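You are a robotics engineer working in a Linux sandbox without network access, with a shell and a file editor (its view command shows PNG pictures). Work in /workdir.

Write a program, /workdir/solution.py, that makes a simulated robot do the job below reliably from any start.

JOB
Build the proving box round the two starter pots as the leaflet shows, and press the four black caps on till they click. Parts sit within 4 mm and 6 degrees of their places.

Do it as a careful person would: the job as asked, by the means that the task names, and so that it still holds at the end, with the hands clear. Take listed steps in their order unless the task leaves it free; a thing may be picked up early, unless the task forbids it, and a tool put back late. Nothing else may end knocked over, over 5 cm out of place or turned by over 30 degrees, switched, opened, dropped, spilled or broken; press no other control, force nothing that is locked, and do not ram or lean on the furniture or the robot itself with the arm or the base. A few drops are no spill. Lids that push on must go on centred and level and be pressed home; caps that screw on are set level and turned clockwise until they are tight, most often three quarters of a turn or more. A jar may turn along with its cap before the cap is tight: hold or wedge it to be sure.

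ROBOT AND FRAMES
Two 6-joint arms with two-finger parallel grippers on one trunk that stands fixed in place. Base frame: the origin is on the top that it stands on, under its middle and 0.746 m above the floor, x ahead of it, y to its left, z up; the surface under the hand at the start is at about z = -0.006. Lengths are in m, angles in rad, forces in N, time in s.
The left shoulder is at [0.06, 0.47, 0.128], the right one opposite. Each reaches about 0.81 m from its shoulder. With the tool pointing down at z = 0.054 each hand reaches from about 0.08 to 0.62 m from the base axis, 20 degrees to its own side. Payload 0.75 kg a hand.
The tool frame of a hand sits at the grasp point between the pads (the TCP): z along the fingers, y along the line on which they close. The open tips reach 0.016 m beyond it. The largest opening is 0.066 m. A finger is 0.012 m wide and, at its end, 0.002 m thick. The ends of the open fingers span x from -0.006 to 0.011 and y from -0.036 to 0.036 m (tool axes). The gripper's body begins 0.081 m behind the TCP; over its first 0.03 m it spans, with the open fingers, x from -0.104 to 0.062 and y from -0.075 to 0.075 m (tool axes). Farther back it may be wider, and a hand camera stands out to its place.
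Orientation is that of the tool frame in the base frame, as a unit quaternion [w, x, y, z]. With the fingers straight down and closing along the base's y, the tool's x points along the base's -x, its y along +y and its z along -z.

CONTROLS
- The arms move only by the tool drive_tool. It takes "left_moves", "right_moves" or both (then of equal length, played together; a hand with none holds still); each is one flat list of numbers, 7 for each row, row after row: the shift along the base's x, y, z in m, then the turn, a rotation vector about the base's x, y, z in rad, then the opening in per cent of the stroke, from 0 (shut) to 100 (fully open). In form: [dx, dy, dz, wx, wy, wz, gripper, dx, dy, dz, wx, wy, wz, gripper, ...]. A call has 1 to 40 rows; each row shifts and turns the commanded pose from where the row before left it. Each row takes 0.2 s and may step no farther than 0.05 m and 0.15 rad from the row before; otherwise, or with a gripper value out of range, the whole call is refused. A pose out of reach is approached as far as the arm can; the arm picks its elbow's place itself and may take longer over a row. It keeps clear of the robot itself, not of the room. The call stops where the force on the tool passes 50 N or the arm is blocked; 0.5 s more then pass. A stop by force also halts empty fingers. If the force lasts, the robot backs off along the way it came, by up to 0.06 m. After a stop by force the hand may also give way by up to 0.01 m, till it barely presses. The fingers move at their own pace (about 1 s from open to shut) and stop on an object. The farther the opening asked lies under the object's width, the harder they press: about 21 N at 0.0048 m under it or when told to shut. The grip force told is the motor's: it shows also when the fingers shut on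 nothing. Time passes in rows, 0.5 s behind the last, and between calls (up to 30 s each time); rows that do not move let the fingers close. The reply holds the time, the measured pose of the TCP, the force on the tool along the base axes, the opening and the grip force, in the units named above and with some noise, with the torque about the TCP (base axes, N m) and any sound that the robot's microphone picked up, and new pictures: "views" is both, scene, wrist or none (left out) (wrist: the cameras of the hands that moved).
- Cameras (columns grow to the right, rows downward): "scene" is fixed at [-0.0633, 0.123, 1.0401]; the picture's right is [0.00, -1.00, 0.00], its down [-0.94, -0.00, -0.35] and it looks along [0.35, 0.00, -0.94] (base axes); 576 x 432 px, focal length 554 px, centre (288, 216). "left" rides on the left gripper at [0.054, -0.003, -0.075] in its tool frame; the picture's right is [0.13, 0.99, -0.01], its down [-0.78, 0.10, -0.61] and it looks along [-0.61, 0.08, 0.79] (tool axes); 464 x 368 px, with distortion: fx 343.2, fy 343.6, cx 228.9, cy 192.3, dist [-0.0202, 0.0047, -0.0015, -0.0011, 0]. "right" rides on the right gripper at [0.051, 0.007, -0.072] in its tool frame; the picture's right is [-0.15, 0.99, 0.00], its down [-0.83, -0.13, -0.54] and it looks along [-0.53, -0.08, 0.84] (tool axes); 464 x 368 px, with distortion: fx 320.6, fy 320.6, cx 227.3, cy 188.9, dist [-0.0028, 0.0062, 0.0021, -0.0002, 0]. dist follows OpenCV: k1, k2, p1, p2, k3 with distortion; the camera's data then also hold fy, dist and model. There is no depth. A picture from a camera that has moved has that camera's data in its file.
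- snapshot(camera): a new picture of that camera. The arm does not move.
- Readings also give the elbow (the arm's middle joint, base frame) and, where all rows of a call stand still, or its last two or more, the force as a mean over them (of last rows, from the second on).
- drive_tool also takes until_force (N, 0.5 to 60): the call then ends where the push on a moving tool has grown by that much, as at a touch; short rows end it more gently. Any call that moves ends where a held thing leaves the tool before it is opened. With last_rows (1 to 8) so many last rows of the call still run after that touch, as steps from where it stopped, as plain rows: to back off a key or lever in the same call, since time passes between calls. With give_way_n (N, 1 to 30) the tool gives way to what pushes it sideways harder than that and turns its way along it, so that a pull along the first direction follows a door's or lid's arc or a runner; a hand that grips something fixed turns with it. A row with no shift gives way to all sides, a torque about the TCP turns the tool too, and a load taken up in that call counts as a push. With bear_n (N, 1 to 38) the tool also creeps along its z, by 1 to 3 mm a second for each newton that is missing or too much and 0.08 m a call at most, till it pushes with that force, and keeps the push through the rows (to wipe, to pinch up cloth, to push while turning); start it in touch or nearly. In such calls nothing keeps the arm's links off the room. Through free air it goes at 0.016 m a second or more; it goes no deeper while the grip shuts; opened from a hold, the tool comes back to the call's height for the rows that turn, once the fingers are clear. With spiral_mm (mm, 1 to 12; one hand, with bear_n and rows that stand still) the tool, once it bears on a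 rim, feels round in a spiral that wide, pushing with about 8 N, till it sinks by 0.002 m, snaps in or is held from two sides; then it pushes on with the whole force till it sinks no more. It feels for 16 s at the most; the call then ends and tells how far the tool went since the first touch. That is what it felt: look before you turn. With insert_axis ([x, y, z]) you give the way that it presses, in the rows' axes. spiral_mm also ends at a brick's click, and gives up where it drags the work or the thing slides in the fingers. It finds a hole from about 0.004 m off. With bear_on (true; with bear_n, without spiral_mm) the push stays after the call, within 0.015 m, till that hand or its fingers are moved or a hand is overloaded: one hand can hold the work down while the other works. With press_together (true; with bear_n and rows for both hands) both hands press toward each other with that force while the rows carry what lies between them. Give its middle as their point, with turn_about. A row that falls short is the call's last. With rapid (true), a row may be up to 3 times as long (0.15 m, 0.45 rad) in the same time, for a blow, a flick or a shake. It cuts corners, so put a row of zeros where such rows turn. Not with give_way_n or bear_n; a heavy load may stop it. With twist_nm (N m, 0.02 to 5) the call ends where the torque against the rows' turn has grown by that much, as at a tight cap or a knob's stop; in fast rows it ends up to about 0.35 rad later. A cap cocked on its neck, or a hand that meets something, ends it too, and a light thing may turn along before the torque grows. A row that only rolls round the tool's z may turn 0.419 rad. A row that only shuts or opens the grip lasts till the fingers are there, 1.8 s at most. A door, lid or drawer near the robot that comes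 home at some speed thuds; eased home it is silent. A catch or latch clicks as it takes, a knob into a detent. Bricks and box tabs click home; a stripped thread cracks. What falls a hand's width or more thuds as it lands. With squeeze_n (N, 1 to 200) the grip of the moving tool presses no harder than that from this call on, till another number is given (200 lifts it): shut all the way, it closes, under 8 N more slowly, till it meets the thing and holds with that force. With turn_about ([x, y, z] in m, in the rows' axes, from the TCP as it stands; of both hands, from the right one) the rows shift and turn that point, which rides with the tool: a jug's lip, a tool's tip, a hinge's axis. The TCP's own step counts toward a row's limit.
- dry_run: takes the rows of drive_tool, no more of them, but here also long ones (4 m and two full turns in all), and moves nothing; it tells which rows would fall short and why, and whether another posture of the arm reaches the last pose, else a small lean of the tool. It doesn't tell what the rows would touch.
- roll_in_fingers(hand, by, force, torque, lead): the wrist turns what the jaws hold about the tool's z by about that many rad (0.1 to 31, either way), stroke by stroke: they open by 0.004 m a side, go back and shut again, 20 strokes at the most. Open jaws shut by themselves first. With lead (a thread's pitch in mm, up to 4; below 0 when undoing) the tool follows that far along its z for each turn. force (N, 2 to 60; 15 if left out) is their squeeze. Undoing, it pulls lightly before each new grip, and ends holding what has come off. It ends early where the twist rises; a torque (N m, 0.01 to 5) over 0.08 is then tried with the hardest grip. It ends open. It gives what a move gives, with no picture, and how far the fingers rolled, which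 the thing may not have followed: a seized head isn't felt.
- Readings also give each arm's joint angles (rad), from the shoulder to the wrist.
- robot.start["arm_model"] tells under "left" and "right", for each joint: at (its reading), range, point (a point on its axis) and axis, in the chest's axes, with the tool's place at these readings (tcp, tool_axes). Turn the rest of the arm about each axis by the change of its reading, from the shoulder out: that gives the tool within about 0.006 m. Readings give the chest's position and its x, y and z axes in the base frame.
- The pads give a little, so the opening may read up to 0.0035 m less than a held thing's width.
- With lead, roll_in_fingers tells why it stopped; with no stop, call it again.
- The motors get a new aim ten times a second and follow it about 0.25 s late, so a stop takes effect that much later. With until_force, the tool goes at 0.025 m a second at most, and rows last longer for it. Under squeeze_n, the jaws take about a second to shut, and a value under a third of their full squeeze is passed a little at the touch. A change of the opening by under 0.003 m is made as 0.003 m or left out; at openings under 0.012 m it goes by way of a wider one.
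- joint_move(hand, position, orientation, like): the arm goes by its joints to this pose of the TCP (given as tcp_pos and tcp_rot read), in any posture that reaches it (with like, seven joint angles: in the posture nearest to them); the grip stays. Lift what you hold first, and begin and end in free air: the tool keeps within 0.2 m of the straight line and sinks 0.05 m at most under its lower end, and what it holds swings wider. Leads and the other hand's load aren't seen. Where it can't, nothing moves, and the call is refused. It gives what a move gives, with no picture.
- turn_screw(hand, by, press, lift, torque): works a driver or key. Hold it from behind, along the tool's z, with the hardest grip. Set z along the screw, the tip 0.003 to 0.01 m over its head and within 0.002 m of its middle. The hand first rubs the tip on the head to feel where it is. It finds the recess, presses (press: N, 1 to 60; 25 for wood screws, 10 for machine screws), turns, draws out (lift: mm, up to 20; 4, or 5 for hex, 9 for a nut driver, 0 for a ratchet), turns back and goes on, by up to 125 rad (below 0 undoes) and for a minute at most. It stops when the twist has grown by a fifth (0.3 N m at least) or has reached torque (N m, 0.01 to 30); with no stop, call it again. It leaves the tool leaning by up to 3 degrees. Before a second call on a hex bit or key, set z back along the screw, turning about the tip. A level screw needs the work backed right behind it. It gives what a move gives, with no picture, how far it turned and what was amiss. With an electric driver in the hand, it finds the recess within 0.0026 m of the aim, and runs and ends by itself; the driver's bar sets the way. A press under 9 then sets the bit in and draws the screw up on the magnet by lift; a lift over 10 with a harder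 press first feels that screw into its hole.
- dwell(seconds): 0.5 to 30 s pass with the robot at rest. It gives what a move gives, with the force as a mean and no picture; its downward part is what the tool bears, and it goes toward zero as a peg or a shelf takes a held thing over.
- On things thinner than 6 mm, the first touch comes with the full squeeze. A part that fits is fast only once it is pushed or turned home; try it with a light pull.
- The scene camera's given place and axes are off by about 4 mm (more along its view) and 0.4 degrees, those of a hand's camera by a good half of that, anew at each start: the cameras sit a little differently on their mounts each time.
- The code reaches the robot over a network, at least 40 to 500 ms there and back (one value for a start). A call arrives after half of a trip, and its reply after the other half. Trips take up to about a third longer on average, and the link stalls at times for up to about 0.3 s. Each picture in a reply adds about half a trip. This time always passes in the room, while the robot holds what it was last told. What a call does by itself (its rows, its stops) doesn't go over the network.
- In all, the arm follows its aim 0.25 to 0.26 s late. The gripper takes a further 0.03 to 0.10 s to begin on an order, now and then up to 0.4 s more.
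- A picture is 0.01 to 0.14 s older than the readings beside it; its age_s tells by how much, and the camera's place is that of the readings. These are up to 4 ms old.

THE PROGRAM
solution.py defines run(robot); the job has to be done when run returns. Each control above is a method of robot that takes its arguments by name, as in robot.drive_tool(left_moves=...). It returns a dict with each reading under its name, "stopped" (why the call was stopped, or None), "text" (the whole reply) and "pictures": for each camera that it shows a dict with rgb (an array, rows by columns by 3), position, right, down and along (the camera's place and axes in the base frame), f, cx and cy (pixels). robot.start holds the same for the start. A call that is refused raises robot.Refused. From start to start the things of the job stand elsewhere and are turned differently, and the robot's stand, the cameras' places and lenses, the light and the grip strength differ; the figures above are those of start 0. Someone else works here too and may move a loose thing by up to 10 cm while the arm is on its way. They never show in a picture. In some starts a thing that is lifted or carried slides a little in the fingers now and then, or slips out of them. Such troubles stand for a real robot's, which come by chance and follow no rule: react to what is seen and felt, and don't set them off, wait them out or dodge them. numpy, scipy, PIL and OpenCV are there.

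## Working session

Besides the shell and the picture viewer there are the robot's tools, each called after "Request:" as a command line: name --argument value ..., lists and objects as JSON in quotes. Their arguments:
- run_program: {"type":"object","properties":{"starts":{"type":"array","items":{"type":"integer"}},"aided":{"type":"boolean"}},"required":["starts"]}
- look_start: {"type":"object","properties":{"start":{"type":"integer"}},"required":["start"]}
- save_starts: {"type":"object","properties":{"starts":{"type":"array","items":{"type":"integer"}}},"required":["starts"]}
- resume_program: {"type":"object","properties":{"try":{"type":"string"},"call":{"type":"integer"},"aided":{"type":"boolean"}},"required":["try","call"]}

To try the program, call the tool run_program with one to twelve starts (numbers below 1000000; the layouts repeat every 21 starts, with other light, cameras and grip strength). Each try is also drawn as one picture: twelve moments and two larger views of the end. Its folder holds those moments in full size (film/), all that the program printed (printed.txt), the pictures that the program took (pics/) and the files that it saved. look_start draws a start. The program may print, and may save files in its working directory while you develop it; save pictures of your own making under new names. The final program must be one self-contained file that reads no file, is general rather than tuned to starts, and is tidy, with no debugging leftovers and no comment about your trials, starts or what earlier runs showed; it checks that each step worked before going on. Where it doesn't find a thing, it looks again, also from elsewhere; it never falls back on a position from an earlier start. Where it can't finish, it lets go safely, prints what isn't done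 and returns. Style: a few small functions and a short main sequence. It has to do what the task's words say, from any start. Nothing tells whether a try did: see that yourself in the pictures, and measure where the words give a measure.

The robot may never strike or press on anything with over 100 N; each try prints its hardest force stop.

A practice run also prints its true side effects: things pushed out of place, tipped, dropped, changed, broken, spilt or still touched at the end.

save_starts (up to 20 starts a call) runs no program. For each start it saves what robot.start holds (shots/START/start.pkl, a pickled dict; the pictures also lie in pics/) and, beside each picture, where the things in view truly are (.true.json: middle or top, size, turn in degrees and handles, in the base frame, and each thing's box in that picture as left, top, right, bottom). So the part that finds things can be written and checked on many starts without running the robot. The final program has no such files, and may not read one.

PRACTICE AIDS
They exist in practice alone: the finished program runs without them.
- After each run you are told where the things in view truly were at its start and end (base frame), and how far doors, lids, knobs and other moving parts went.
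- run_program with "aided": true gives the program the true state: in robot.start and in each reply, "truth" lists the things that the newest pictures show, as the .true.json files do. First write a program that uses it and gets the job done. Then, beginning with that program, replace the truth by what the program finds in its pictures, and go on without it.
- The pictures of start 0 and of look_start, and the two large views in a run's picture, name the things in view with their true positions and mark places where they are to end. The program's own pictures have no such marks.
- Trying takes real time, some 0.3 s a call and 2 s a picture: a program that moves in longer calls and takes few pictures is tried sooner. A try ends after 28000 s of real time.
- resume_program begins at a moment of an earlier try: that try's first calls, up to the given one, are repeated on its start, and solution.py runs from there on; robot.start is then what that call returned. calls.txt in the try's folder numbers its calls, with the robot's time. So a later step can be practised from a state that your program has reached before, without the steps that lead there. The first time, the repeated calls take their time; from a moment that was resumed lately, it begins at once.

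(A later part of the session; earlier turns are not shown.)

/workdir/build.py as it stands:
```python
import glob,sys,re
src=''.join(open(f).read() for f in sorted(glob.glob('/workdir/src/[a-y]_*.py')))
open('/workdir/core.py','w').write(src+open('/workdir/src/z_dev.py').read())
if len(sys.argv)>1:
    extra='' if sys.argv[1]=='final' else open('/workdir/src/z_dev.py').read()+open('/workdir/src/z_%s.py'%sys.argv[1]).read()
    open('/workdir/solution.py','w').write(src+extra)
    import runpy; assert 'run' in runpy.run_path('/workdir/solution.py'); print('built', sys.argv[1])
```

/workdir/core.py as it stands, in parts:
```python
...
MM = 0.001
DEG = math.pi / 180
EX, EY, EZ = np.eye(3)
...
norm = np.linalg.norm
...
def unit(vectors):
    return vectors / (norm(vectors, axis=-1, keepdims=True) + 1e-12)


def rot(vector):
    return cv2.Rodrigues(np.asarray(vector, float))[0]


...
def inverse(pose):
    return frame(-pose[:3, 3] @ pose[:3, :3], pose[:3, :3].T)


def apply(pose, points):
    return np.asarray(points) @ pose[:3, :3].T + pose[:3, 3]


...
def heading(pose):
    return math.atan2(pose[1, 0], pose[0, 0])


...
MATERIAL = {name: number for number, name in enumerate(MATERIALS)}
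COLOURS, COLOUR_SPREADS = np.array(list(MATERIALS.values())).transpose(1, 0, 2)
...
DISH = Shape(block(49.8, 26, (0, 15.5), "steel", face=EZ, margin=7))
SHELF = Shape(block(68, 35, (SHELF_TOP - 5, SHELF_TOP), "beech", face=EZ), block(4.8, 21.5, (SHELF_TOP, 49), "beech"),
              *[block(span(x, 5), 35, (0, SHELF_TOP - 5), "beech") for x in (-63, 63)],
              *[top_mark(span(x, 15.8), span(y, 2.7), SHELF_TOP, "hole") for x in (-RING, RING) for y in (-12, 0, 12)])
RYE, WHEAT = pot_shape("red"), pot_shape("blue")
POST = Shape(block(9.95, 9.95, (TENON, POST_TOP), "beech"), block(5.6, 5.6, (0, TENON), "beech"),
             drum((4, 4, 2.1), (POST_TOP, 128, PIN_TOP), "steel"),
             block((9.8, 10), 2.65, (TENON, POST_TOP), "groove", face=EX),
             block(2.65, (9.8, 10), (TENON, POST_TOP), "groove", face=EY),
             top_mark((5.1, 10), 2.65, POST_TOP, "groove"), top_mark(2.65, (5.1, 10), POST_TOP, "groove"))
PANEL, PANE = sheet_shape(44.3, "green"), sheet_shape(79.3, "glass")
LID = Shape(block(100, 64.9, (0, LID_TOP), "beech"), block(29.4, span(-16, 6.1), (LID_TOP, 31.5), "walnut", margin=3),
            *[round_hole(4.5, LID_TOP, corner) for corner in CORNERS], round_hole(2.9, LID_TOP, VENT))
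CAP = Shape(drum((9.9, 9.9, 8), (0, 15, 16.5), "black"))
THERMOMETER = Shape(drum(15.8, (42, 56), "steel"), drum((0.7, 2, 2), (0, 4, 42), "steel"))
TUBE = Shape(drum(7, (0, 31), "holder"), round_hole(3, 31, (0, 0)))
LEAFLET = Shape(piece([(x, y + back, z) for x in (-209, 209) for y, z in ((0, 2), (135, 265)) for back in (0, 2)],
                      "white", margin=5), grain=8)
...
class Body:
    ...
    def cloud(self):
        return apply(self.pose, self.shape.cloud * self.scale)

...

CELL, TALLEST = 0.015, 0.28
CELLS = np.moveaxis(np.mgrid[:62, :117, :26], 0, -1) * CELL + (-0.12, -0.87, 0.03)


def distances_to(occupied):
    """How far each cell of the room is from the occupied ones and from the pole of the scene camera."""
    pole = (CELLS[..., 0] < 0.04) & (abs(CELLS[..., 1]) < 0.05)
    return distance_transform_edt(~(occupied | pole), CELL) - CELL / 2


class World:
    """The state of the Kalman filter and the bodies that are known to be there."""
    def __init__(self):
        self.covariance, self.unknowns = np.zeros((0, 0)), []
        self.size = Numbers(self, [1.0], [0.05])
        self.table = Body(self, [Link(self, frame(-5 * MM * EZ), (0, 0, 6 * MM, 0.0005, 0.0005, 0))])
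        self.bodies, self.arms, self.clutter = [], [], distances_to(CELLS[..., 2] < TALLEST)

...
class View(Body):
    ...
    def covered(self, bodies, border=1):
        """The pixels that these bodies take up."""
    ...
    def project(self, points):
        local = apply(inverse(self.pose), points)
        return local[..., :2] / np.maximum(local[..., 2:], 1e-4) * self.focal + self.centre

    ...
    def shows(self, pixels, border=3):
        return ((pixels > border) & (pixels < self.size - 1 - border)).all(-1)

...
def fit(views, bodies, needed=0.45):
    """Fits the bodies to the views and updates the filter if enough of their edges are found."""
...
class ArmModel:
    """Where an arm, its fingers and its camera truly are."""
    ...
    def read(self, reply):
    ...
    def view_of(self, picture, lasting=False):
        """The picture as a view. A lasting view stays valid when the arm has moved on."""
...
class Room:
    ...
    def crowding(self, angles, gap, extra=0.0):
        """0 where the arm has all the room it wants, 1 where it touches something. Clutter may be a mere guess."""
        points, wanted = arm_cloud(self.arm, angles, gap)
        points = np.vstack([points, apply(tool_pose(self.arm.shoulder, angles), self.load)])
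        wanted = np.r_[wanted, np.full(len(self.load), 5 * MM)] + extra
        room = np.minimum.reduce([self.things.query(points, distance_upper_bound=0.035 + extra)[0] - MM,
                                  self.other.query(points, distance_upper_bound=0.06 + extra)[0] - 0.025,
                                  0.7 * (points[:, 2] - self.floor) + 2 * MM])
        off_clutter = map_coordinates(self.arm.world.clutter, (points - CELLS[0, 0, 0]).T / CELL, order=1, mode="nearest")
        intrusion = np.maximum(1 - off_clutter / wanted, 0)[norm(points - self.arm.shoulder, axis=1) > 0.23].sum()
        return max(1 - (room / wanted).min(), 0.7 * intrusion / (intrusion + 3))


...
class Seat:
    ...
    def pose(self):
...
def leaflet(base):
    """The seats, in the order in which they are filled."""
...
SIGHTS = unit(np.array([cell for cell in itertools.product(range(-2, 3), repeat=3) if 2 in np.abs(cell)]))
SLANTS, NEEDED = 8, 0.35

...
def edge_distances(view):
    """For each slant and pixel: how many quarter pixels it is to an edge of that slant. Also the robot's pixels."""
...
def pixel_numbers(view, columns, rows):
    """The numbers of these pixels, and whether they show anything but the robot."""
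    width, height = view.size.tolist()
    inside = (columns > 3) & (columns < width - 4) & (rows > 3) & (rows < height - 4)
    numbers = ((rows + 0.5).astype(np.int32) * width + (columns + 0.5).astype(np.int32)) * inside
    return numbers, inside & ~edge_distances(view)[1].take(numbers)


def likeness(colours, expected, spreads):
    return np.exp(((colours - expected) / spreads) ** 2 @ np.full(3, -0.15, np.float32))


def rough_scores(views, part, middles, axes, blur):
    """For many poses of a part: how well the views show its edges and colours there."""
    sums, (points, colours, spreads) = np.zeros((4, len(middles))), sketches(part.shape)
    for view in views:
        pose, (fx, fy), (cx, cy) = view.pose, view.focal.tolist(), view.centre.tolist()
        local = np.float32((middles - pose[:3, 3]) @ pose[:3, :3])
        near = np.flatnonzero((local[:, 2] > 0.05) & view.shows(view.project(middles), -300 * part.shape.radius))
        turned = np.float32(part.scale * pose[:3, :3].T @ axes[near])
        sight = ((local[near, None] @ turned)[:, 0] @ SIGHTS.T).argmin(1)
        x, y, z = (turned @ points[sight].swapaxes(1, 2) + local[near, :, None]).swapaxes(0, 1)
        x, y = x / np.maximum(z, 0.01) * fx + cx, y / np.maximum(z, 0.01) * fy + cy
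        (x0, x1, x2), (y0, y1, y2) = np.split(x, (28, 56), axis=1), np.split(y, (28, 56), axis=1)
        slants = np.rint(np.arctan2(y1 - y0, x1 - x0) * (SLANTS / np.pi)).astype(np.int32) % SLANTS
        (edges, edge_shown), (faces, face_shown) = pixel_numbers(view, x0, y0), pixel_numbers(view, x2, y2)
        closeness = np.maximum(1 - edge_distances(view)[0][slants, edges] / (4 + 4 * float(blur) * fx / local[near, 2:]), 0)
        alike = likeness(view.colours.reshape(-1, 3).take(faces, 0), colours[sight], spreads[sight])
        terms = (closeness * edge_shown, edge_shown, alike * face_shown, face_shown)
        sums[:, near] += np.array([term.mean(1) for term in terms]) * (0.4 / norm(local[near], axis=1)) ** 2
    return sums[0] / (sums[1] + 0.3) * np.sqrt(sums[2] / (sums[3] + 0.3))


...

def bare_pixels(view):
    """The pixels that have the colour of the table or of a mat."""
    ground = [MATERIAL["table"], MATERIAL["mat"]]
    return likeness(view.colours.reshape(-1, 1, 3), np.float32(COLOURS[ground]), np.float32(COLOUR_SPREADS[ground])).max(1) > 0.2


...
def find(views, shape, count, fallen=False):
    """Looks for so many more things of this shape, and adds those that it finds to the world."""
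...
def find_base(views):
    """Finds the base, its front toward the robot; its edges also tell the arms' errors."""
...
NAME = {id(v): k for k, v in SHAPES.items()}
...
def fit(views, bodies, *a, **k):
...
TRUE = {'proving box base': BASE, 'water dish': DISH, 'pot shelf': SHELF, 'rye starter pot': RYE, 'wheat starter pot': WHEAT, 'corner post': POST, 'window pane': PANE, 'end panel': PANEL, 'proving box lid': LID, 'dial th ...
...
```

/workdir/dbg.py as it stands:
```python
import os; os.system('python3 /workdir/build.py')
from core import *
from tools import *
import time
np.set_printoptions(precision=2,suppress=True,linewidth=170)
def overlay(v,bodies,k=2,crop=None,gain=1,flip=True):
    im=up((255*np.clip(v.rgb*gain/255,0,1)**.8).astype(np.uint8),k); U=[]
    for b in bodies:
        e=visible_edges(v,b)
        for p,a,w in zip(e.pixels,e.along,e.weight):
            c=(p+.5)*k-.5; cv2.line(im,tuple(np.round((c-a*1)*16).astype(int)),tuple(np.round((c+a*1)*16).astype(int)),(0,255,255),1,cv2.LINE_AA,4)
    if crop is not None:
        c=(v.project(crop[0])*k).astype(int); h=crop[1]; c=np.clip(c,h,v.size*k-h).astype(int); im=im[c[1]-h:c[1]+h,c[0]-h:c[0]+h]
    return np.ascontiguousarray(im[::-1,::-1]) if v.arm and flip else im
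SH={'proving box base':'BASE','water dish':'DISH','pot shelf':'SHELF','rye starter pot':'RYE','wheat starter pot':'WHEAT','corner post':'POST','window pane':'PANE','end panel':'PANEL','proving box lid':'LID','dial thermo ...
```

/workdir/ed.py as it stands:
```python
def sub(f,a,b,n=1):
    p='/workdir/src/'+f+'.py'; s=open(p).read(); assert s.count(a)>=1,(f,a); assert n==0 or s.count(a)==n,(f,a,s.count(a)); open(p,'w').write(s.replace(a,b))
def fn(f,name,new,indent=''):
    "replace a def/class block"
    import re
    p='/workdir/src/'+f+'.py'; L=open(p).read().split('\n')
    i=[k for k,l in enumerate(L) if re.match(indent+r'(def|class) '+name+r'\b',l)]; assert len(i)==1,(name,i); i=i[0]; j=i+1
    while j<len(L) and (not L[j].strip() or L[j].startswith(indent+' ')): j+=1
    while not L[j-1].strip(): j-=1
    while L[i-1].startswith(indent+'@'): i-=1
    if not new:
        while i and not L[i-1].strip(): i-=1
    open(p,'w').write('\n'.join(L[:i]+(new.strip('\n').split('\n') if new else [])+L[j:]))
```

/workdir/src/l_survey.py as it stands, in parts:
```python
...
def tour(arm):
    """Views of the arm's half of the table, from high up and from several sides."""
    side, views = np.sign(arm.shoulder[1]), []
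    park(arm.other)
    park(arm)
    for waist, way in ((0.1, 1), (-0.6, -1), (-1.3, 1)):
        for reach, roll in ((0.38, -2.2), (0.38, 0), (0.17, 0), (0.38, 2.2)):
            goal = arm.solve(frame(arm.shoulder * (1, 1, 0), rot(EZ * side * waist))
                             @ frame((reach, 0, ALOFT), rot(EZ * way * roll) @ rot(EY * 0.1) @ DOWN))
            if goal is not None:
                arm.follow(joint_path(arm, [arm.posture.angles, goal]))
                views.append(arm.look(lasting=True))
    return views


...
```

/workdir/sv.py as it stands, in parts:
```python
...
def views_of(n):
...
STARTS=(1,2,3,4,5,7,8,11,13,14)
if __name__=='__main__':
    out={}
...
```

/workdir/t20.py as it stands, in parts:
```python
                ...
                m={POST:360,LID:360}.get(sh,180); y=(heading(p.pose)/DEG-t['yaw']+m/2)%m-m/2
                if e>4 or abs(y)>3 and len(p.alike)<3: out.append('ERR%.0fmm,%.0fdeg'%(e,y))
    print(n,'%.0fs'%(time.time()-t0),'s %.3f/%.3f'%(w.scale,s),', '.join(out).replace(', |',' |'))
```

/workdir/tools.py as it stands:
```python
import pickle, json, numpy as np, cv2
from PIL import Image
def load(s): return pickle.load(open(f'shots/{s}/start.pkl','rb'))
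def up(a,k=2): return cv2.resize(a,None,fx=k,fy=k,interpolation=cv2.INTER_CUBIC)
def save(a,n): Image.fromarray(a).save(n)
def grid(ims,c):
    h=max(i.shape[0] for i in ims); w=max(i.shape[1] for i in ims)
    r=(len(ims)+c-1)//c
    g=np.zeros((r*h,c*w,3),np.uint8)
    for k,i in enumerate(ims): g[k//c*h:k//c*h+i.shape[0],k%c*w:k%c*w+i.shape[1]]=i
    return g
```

```bash
cd /workdir && cat > rp.py <<'E'
from dbg import *
import core
def calls(d):
    f=open(f'runs/{d}/calls.pkl','rb'); L=[]
    try:
        while 1: L.append(pickle.load(f))
    except EOFError: return L
def views_in(d,upto=999):
    L=calls(d); S=L[0][2]; w=World(); A={k:ArmModel(w,k,S) for k in('left','right')}; V=[]
    for k,a in A.items(): v=a.view_of(S['pictures'][k]); fit([v],v.fingers); a.held=None
    for _,kw,r in L[1:upto]:
        for a in A.values(): a.read(r)
        for k,p in r['pictures'].items(): V.append(A[k].view_of(p,True))
    return w,V,S.get('truth')
def stock(d):
    w,V,T=views_in(d); V=V[:30]; b=find_base(V[:24]); w.bodies.append(b)
    for v in V[24:]: fit([v],[b],.6); fit([v],v.fingers)
    return w,V,T,b
E
python3 - <<'E'
from rp import *
L=calls('013_start0')
for _,kw,r in L[-4:]: print(r['right_joint angles'],r['right_elbow'],r['right_tcp_pos'],r['right_ft_force'],len(kw['right_moves'])//7)
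E
ls runs/013_start0/film; tail -qn1 runs/013_*/dev.txt
```

```text
[1.255, 0.096, 0.0, 1.11, 0.087, 1.876, 2.189] [0.0869, -0.386, 0.4211] [0.1626, -0.1036, 0.3291] [1.0, 2.6, -0.2] 1
[1.304, 0.23, 0.0, 0.92, -0.003, 2.098, 0.005] [0.0932, -0.348, 0.4071] [0.1607, -0.1045, 0.3304] [-2.7, -10.0, -7.9] 28
[1.304, 0.23, 0.0, 0.92, -0.003, 2.098, 0.005] [0.0932, -0.348, 0.4071] [0.1607, -0.1045, 0.3304] [-1.6, -8.5, -8.0] 1
[1.306, -0.445, 0.0, 1.696, -0.002, 2.037, 0.009] [0.0401, -0.5431, 0.424] [0.1074, -0.2958, 0.3213] [0.1, -0.5, -1.9] 17
00_0s.png
01_14s.png
02_29s.png
03_42s.png
04_56s.png
05_69s.png
06_88s.png
07_103s.png
08_118s.png
09_132s.png
10_159s.png
11_178s.png

[67 240s cpu5] BASE [337.3  69.7  -6.2] -103.00661715181289 1.0631573942306125 30
[67 228s cpu5] BASE [299.6 -87.4  -6.4] -75.432197749434 0.9753911660175716 30
[68 236s cpu5] BASE [ 348.8 -129.8   -6.3] -78.45229591890549 0.9978946157961776 30
[68 246s cpu5] BASE [303.9 107.5  -9.8] -103.98775576105183 0.9571868765069678 30
[66 225s cpu4] BASE [341.9  -6.3 -10.9] -84.27600296249601 0.9629001993615758 30
[66 235s cpu5] BASE [350.7 181.8  -7.1] -91.64984050071902 0.9950559082487345 30
[67 219s cpu4] BASE [ 338.5 -132.4   -3.7] -79.29375636705801 0.9871208502913749 30
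```

View /workdir/runs/013_start0/film.png

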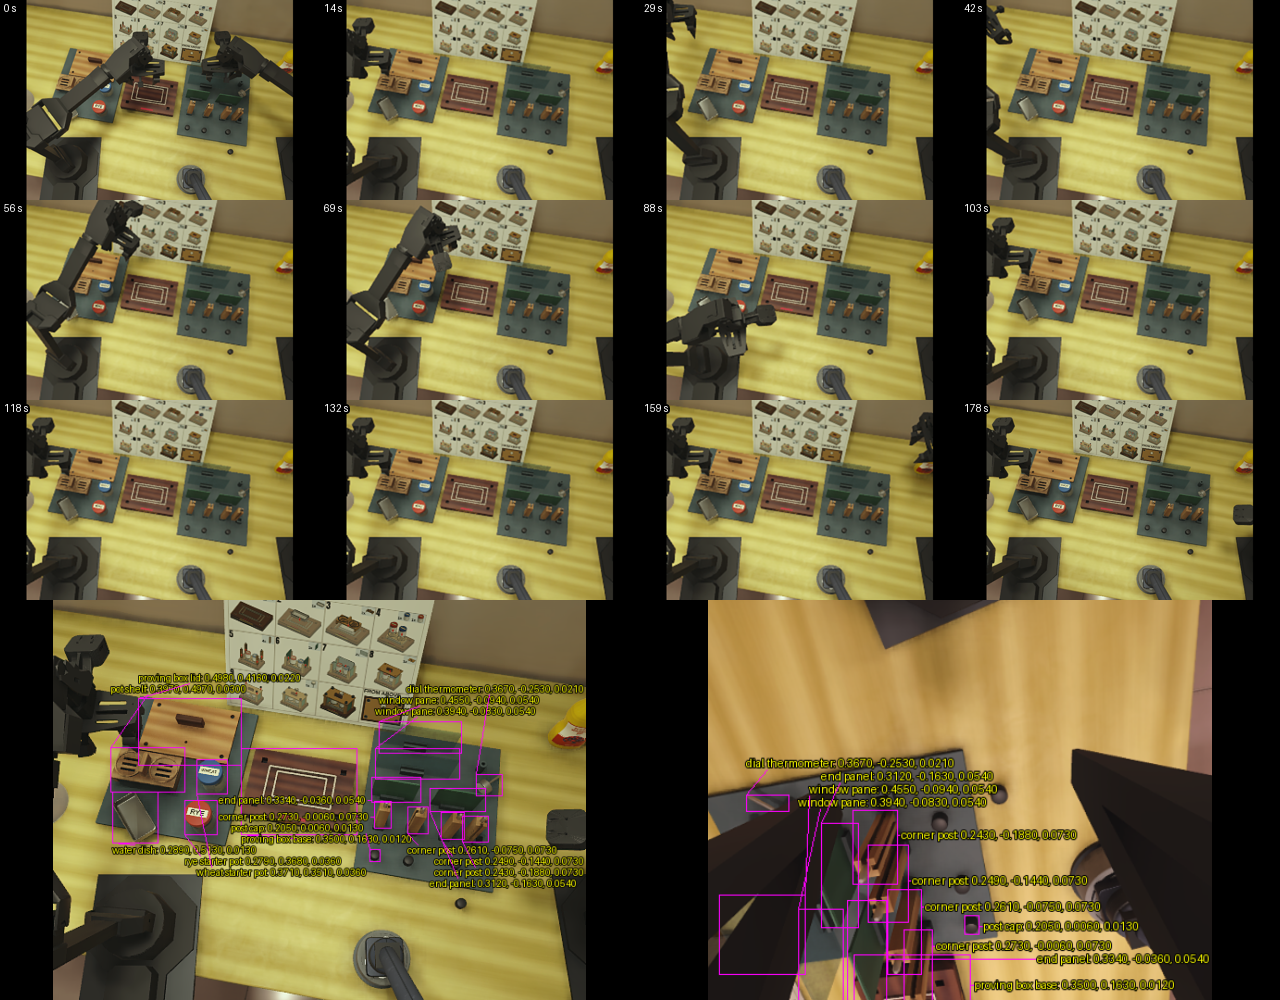

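```bash
cd /workdir && python3 - <<'E'
from rp import *
np.set_printoptions(precision=0)
for n in (0,5,7,10,12,13,16,18):
    L=calls(f'013_start{n}')
    print(n,np.array([norm(r[k+'_ft_force']) for _,kw,r in L[1:] for k in r['pictures']]))
L=calls('013_start0'); P=[p['rgb'][::-1,::-1] for _,kw,r in L[1:] for k,p in r['pictures'].items() if k=='right']
save(grid([cv2.resize(p,None,fx=.7,fy=.7,interpolation=cv2.INTER_AREA) for p in P[:8]],4),'/tmp/o.png')
E
```

```text
0 [13. 13.  7.  9.  4.  8.  7. 11.  7. 10.  6. 11. 11.  3.  6. 10.  9.  5.  6. 10.  3. 12.]
5 [11.  7.  7. 11.  6. 12.  7. 11.  9. 13.  7. 12.  8. 12.  6. 10.  8.  8.  7. 10.  2.  5. 11. 11. 12. 11.  9.  4.  8. 16.]
7 [10.  1.  7. 11.  5. 13.  6. 11.  5. 13.  6. 11.  9.  9.  6. 10.  3. 12.  6. 10.  7.  6.  6. 10. 11.  8. 10. 12. 14.  6.]
10 [11.  3.  7. 10. 11.  7.  7. 12. 12.  4.  6.  8. 11. 10.  6.  9. 12. 12.  7. 11. 11. 13.  7.  5.  9. 10. 15.  2. 16.  3.]
12 [10. 14.  6.  9. 11. 12.  6.  8.  6. 12.  6.  7. 11.  7.  6.  7. 11. 13.  6. 10.  3. 11.  6. 11.  7. 16.  5.  8. 11.  9.]
13 [ 9. 12.  6. 10.  5. 13.  6.  2. 12.  8.  6.  8.  7. 14.  7.  7.  5.  4.  5. 11.  2. 14.  6. 10.  9. 15. 10.  9. 10. 15.]
16 [11. 12.  6. 11. 10. 13.  7. 10.  5. 12.  5.  5. 10. 12.  5.  5.  2. 11.  5. 10.  9. 11.  6. 10.  9.  3.  4. 13.  9.  7.]
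18 [12. 13.  7. 11.  8. 13.  7.  7. 12. 14.  7. 11. 11. 12.  7. 10. 10.  8.  6. 10. 10. 12.  7. 11.  9.  5. 10. 13.  2.  9.]
```

View /tmp/o.png

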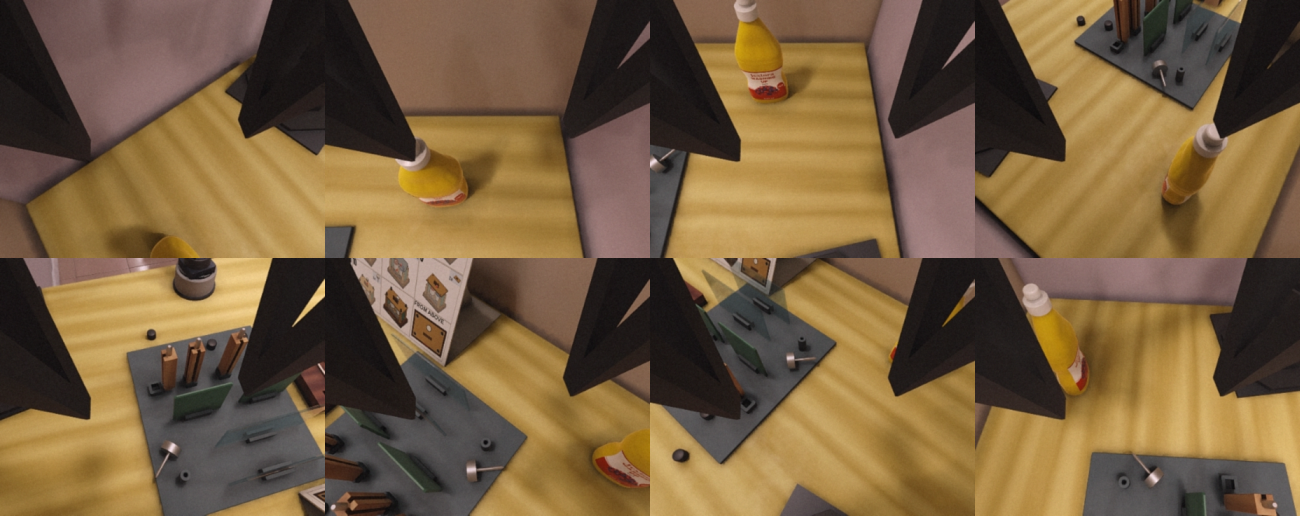

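```bash
cd /workdir
cat > t23.py <<'E'
from rp import *
import sv
def mosaic(w,V,n):
    g=np.stack(np.meshgrid(np.arange(.9,-.2,-.005),np.arange(1.05,-1.05,-.005),[w.table.pose[2,3]],indexing='ij'),-1)[:,:,0]; S=np.zeros(g.shape); W=np.zeros(g.shape[:2])+1e-12
    for v in V:
        p=v.project(g); m=v.covered(v.robot,7); pi=np.clip(p,0,(463,367)).astype(int); ok=v.shows(p)&~m[pi[...,1],pi[...,0]]
        wt=ok*abs(unit(g-v.pose[:3,3])[...,2])**10; S+=wt[...,None]*v.rgb[pi[...,1],pi[...,0]]; W+=wt
    im=np.uint8(S/W[...,None]); cv2.putText(im,str(n),(3,14),0,.5,(0,255,255))
    for y in(.47,-.47): cv2.circle(im,(int((1.05-y)/.005),int((.9-.06)/.005)),3,(255,0,0),-1)
    return im
I=[]
for n in (0,5,7,10,12,13,16,18):
    w,V,T,b=stock(f'013_start{n}'); I.append(mosaic(w,V,n))
for n in (1,2,3,4,8,11,14):
    w,V,T=sv.views_of(n); find_base(V); I.append(mosaic(w,V,n))
save(grid(I,3),'/tmp/o.png')
E
python3 t23.py
```

```text
(no output)
```

View /tmp/o.png

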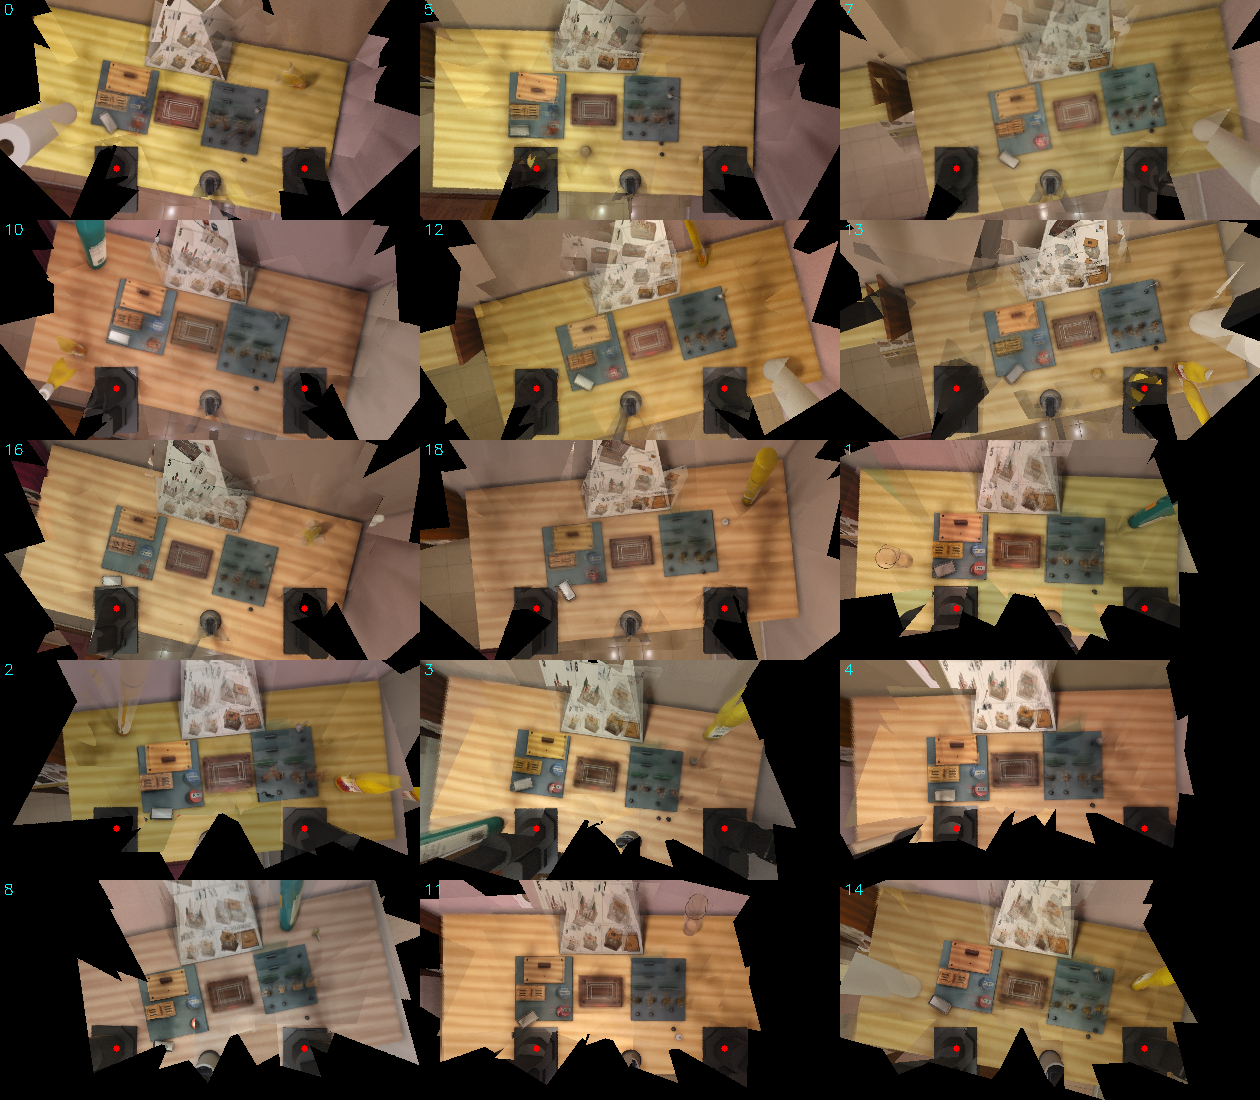

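```bash
cd /workdir
python3 - <<'E'
from ed import *
fn('c_world','distances_to','''def room_round(free):
    """How far the free room reaches round each cell.

    The room over the arms' feet and high over the table before them is free too, but for the camera's pole.
    """
    x, y, z = np.moveaxis(CELLS, -1, 0)
    own = (abs(y) < 0.59) & ((abs(y) > 0.35) & (x < 0.19) | (z > 0.28) & (x < 0.52))
    return distance_transform_edt((free | own) & ((x > 0.04) | (abs(y) > 0.05)), CELL) - CELL / 2''')
sub('c_world','CELL, TALLEST = 0.015, 0.28','CELL = 0.015')
sub('c_world','''np.mgrid[:62, :117, :26], 0, -1) * CELL + (-0.12, -0.87, 0.03)''','''np.mgrid[:60, :113, :23], 0, -1) * CELL + (-0.09, -0.84, 0.03)''')
sub('c_world','self.clutter = [], [], distances_to(CELLS[..., 2] < TALLEST)','self.room = [], [], room_round(False)')
sub('f_plan','self.arm.world.clutter','self.arm.world.room')
sub('f_plan','[norm(points - self.arm.shoulder, axis=1) > 0.23].sum()','.sum()')
sub('l_survey','''    for waist, way in ((0.1, 1), (-0.6, -1), (-1.3, 1)):
        for reach, roll in ((0.38, -2.2), (0.38, 0), (0.17, 0), (0.38, 2.2)):''','''    for waist, near, far, way in ((-0.05, 0.17, 0.3, 1), (-0.65, 0.22, 0.38, -1), (-1.3, 0.28, 0.38, 1)):
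        for reach, roll in ((far, -2.2), (far, -0.4), (near, 0.4), (far, 2.2)):''')
fn('k_find','bare_pixels','''def bare_pixels(views):
    """For each view, the pixels that have the colour that the table or a mat has in this camera."""
    def common_colour(arm, material):
        colours = np.vstack([view.colours[::9, ::9].reshape(-1, 3) for view in views if view.arm is arm])
        colour = COLOURS[material]
        for spread in np.geomspace(1.5 * COLOUR_SPREADS[material], BARE_SPREAD, 8):
            colour = np.average(colours, 0, likeness(colours, colour, 0.6 * spread) + 1e-12)
        return np.float32(colour)

    common = {arm: [common_colour(arm, MATERIAL[name]) for name in ("table", "mat")] for arm in {view.arm for view in views}}
    return [np.any([likeness(view.colours, colour, BARE_SPREAD).ravel() > 0.2 for colour in common[view.arm]], 0)
            for view in views]''')
sub('k_find','SLANTS, NEEDED = 8, 0.35','SLANTS, NEEDED, BARE_SPREAD = 8, 0.35, np.float32([0.25, 0.03, 0.04])')
sub('k_find','''    for view in views:
        numbers, shown = pixel_numbers(view, *np.moveaxis(view.project(spots), -1, 0))
        bare = bare_pixels(view) & (edge_distances(view)[0].min(0) > 24)
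        votes += shown * np.where(bare[numbers], -2, 1)''','''    for view, bare in zip(views, bare_pixels(views)):
        numbers, shown = pixel_numbers(view, *np.moveaxis(view.project(spots), -1, 0))
        votes += shown * np.where(bare & (edge_distances(view)[0].min(0) > 24), -2, 1)[numbers]''')
open('src/l_survey.py','a').write('''

def map_room(views, base):
    """Frees the room near the kit through which bare table, mats or known parts are seen."""
    kit, votes = [body for body in base.world.bodies if body.shape is not LEAFLET], np.full(CELLS.shape[:3], 0.7)
    for view, bare in zip(views, bare_pixels(views)):
        numbers, shown = pixel_numbers(view, *np.moveaxis(view.project(CELLS), -1, 0))
        votes += shown * np.where(view.covered(kit, 9).ravel(), -0.6, np.where(bare, -1.2, 1))[numbers]
    evidence = np.cumsum(np.clip(votes, -3, 2) * np.exp(-CELLS[..., 2] / 0.06), 2)
    free = (np.arange(CELLS.shape[2]) > evidence.argmax(2)[..., None]) | (evidence.max(2, keepdims=True) < 0)
    near = cKDTree(np.vstack([body.cloud()[::5, :2] for body in kit])).query(CELLS[:, :, :1, :2])[0] < 0.24
    base.world.room = room_round(free & near & (apply(inverse(base.pose), CELLS)[..., 1] < 0.33))
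''')
E
cat > t24.py <<'E'
from rp import *
import sv
K=((LEAFLET,1),(LID,1),(SHELF,1),(RYE,1),(WHEAT,1),(DISH,1),(PANEL,2),(POST,4),(PANE,2),(CAP,4),(THERMOMETER,1),(TUBE,1))
def lg(*a):
    if a[0]=='  confirm': out.append('%d'%(100*max(map(float,a[3].split() or [0]))))
core.log=lg; out=[]
def prep(n):
    if isinstance(n,str): return stock(n)
    w,V,T=sv.views_of(n); b=find_base(V); w.bodies.append(b); return w,V,T,b
def detect(n,extra=True):
    global out
    w,V,T,b=prep(n); s=T[0]['size'][0]/.22; out=[]; t0=time.time()
    for sh,k in K:
        out.append('|'+NAME[id(sh)][:5]); find(V,sh,k+extra*(sh in(CAP,THERMOMETER,DISH,PANE,TUBE)))
        F=[x for x in w.bodies if x.shape is sh]
        if len(F)<k: out.append('COUNT%d'%len(F))
        for x in F[k:]: w.bodies.remove(x)
        for t in T:
            if TRUE.get(t['name']) is sh and F:
                p=min(F[:k],key=lambda p:norm(p.middle-t['centre'])); e=norm(apply(inverse(b.pose),p.middle)-b.shape.middle*s-(np.array(t['centre'])-T[0]['centre'])@rot(EZ*T[0]['yaw']*DEG))/MM
                m={POST:360,LID:360}.get(sh,180); y=(heading(p.pose)/DEG-t['yaw']+m/2)%m-m/2
                if e>5 or abs(y)>3 and len(p.alike)<3: out.append('ERR%.0fmm,%.0fdeg'%(e,y))
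    print(n,'%.0fs'%(time.time()-t0),'s%+.3f'%(w.scale-s),' '.join(out)); return w,V,T,b
def mosaic(w,V,n):
    g=np.stack(np.meshgrid(np.arange(.8,-.1,-.004),np.arange(.85,-.85,-.004),[w.table.pose[2,3]],indexing='ij'),-1)[:,:,0]; S=np.zeros(g.shape); W=np.zeros(g.shape[:2])+1e-12
    for v in V:
        p=v.project(g); m=v.covered(v.robot,7); pi=np.clip(p,0,(463,367)).astype(int); ok=v.shows(p)&~m[pi[...,1],pi[...,0]]
        wt=ok*abs(unit(g-v.pose[:3,3])[...,2])**10; S+=wt[...,None]*v.rgb[pi[...,1],pi[...,0]]; W+=wt
    im=np.uint8(S/W[...,None]); cv2.putText(im,str(n),(3,14),0,.5,(0,255,255))
    for z,c in((.04,(0,0,255)),(.12,(0,255,0)),(.24,(255,0,0)),(.35,(255,255,255))):
        g[...,2]=z; o=map_coordinates(w.room,np.moveaxis(g-CELLS[0,0,0],-1,0)/CELL,order=1,mode='nearest')<0
        cv2.drawContours(im,cv2.findContours(np.uint8(o),cv2.RETR_LIST,1)[0],-1,c,1)
    return im
ALL=[f'013_start{n}' for n in(0,5,7,10,12,13,16,18)]+[1,2,3,4,8,11,14]
def job(n):
    w,V,T,b=detect(n); map_room(V,b); return mosaic(w,V,n)
if __name__=='__main__':
    import multiprocessing as mp
    save(grid(mp.Pool(2,maxtasksperchild=1).map(job,ALL,1),3),'/tmp/o.png')
E
time python3 t24.py
```

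```text
013_start0 13s s-0.004 |LEAFL 62 |LID 67 |SHELF 68 |RYE 61 |WHEAT 56 |DISH 56 |PANEL 62 53 |POST 65 63 57 61 |PANE 37 25 COUNT1 ERR63mm,-0deg |CAP 68 67 67 40 33 33 27 26 27 |THERM 70 28 |TUBE 46 24 24
013_start5 18s s-0.004 |LEAFL 66 |LID 69 |SHELF 77 |RYE 56 |WHEAT 64 |DISH 67 |PANEL 61 56 |POST 62 61 55 59 |PANE 39 33 15 COUNT1 ERR60mm,0deg |CAP 73 73 38 32 35 37 |THERM 65 59 |TUBE 26 25 31 24 COUNT0
013_start7 18s s-0.001 |LEAFL 67 |LID 65 |SHELF 75 |RYE 57 |WHEAT 54 |DISH 61 |PANEL 53 47 |POST 52 51 52 52 |PANE 28 20 COUNT0 |CAP 64 66 68 44 24 |THERM 50 ERR365mm,-35deg |TUBE 39 22 19
013_start10 18s s-0.003 |LEAFL 65 |LID 71 |SHELF 71 |RYE 57 |WHEAT 61 |DISH 57 |PANEL 60 61 |POST 62 62 61 56 |PANE 30 30 19 COUNT0 |CAP 69 70 71 46 28 27 21 20 |THERM 61 37 |TUBE 47 25 21
013_start12 18s s-0.004 |LEAFL 64 |LID 64 |SHELF 73 |RYE 62 |WHEAT 63 |DISH 62 |PANEL 48 57 |POST 51 43 48 49 |PANE 35 24 COUNT0 |CAP 75 75 68 70 30 26 26 27 23 |THERM 57 |TUBE 51 25 28 28
013_start13 17s s+0.003 |LEAFL 63 |LID 76 |SHELF 72 |RYE 67 |WHEAT 63 |DISH 65 |PANEL 69 61 |POST 66 63 64 68 |PANE 44 COUNT1 ERR59mm,-0deg |CAP 82 81 80 56 25 22 |THERM 69 60 |TUBE 56 26 30
013_start16 17s s-0.004 |LEAFL 68 |LID 79 |SHELF 75 |RYE 67 |WHEAT 68 |DISH 62 |PANEL 57 60 |POST 50 50 56 50 |PANE 34 31 24 COUNT0 |CAP 80 78 80 43 34 25 23 30 27 |THERM 66 28 |TUBE 50 23 24
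013_start18 18s s-0.000 |LEAFL 61 |LID 66 |SHELF 73 |RYE 67 |WHEAT 62 |DISH 61 32 21 |PANEL 61 62 |POST 42 51 50 47 |PANE 38 33 11 COUNT1 ERR57mm,-0deg |CAP 74 61 75 73 35 25 31 28 30 |THERM 62 56 |TUBE 46 22 25 20
1 14s s-0.007 |LEAFL 66 |LID 73 |SHELF 54 |RYE 41 ERR2mm,-68deg |WHEAT 66 |DISH 67 |PANEL 56 61 |POST 71 72 57 56 |PANE 40 22 30 13 COUNT1 ERR65mm,0deg |CAP 78 80 72 50 38 |THERM 61 |TUBE 51 28 27 28 28
2 13s s-0.004 |LEAFL 68 |LID 69 |SHELF 71 |RYE 38 ERR2mm,79deg |WHEAT 68 |DISH 52 ERR10mm,0deg |PANEL 63 64 |POST 56 52 60 61 |PANE 41 21 32 15 COUNT1 ERR66mm,0deg |CAP 78 69 72 60 34 19 22 33 |THERM 64 |TUBE 53 27 25 26
3 13s s-0.005 |LEAFL 63 |LID 63 |SHELF 55 |RYE 66 |WHEAT 65 |DISH 71 |PANEL 65 60 |POST 55 55 56 56 |PANE 34 28 21 18 17 COUNT0 |CAP 77 77 44 45 37 |THERM 51 52 |TUBE 47 27 26 21 28
4 14s s+0.005 |LEAFL 63 |LID 66 |SHELF 67 |RYE 66 |WHEAT 61 |DISH 71 |PANEL 63 62 |POST 70 63 69 64 |PANE 49 41 23 15 |CAP 76 79 80 47 34 37 |THERM 60 32 |TUBE 51 24 26 24
8 12s s-0.005 |LEAFL 67 |LID 72 |SHELF 76 |RYE COUNT0 |WHEAT 41 ERR1mm,26deg |DISH COUNT0 |PANEL 56 55 |POST 56 60 52 56 |PANE 42 30 28 COUNT1 ERR55mm,-0deg |CAP 78 73 69 55 31 25 36 |THERM 50 |TUBE 55 26 26 28 27
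11 13s s-0.004 |LEAFL 70 |LID 70 |SHELF 69 |RYE 68 |WHEAT 68 |DISH 69 |PANEL 57 59 |POST 56 56 60 59 ERR2mm,-89deg |PANE 41 36 |CAP 81 75 77 42 32 26 25 19 |THERM COUNT0 |TUBE 48 28 28 31 23 28
14 14s s-0.005 |LEAFL 66 |LID 69 |SHELF 69 |RYE 67 |WHEAT 68 |DISH 69 |PANEL 63 62 |POST 49 56 56 50 |PANE 44 38 20 |CAP 79 69 47 66 30 28 26 34 27 |THERM 57 |TUBE 45 27 24 27 25 26
real	2m26.072s
user	4m33.977s
sys	0m2.278s
```

View /tmp/o.png

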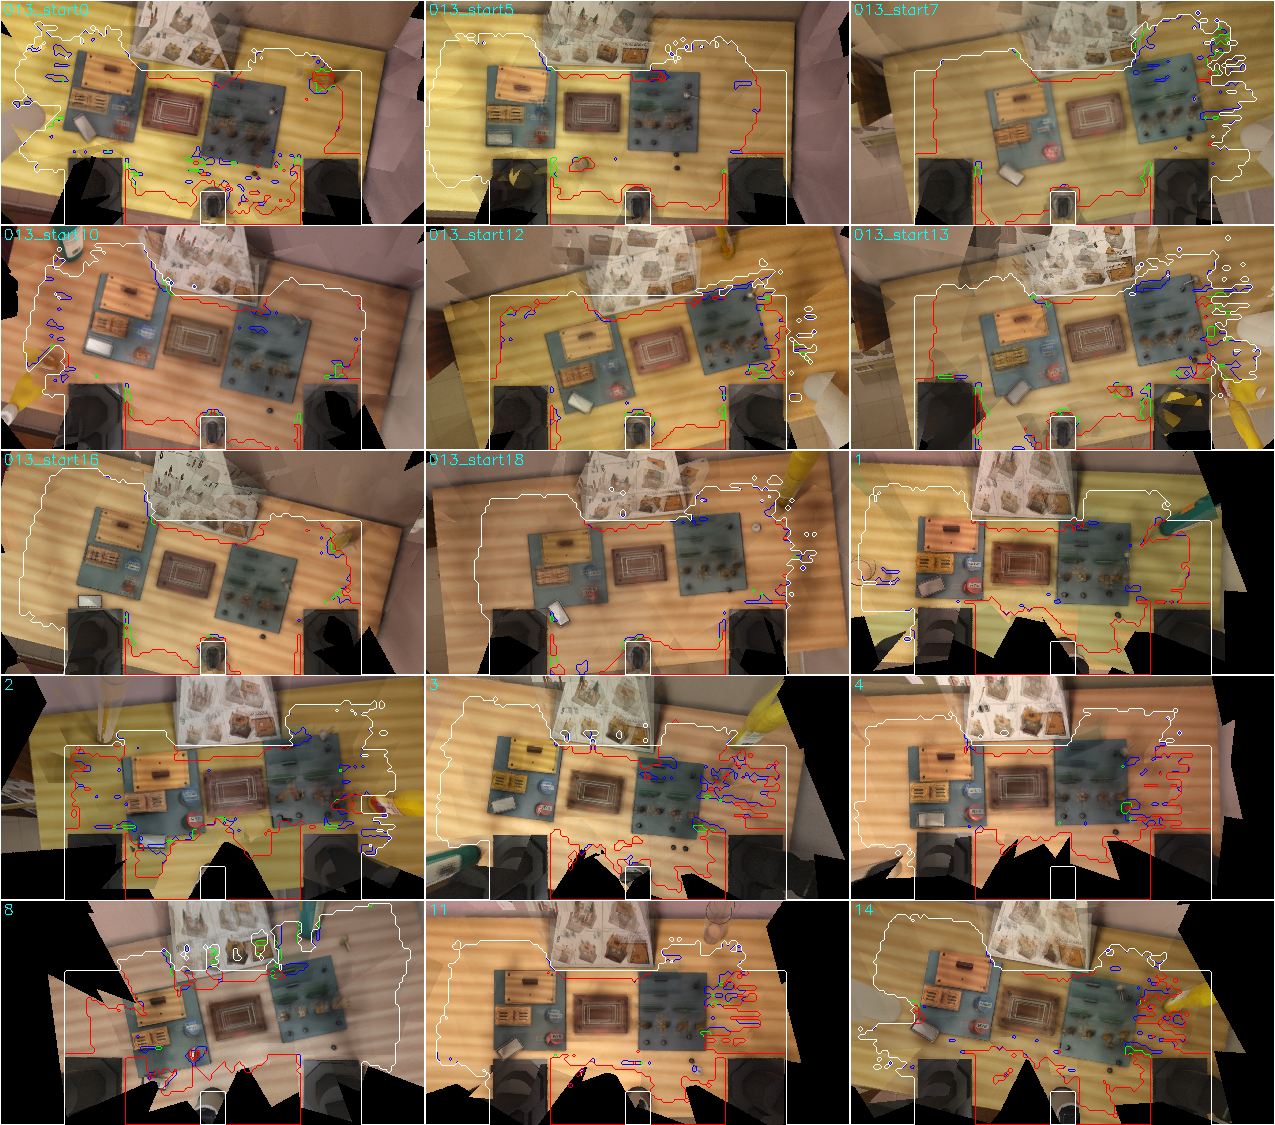

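```bash
cd /workdir && cat > t25.py <<'E'
from t24 import *
def crops(V,p,n=4,h=36,k=2,bodies=()):
    C=[v for v in V if v.shows(v.project(p),8) and not v.covered(v.robot,9)[tuple(v.project(p).astype(int)[::-1])]]; C=sorted(C,key=lambda v:norm(v.pose[:3,3]-p))[:n]
    return [overlay(v,bodies,k,(p,h*k)) for v in C]+[np.zeros((2,2,3),np.uint8)]*(n-len(C))
if __name__=='__main__':
    I=[]
    for n,names in (('013_start7',['dial thermometer']),(1,['rye starter pot']),(2,['rye starter pot','water dish']),(8,['rye starter pot','water dish']),(11,['dial thermometer'])):
        w,V,T,b=prep(n)
        for t in T:
            if t['name'] in names: I+=crops(V,np.array(t['centre']),h=55 if 'dish' in t['name'] else 36)
        if n=='013_start7':
            for sh,k in K: find(V,sh,k)
            I+=crops(V,[x for x in w.bodies if x.shape is THERMOMETER][0].middle)
    save(grid([cv2.resize(i,(144,144)) for i in I],8),'/tmp/o.png')
E
python3 t25.py
```

```text
(no output)
```

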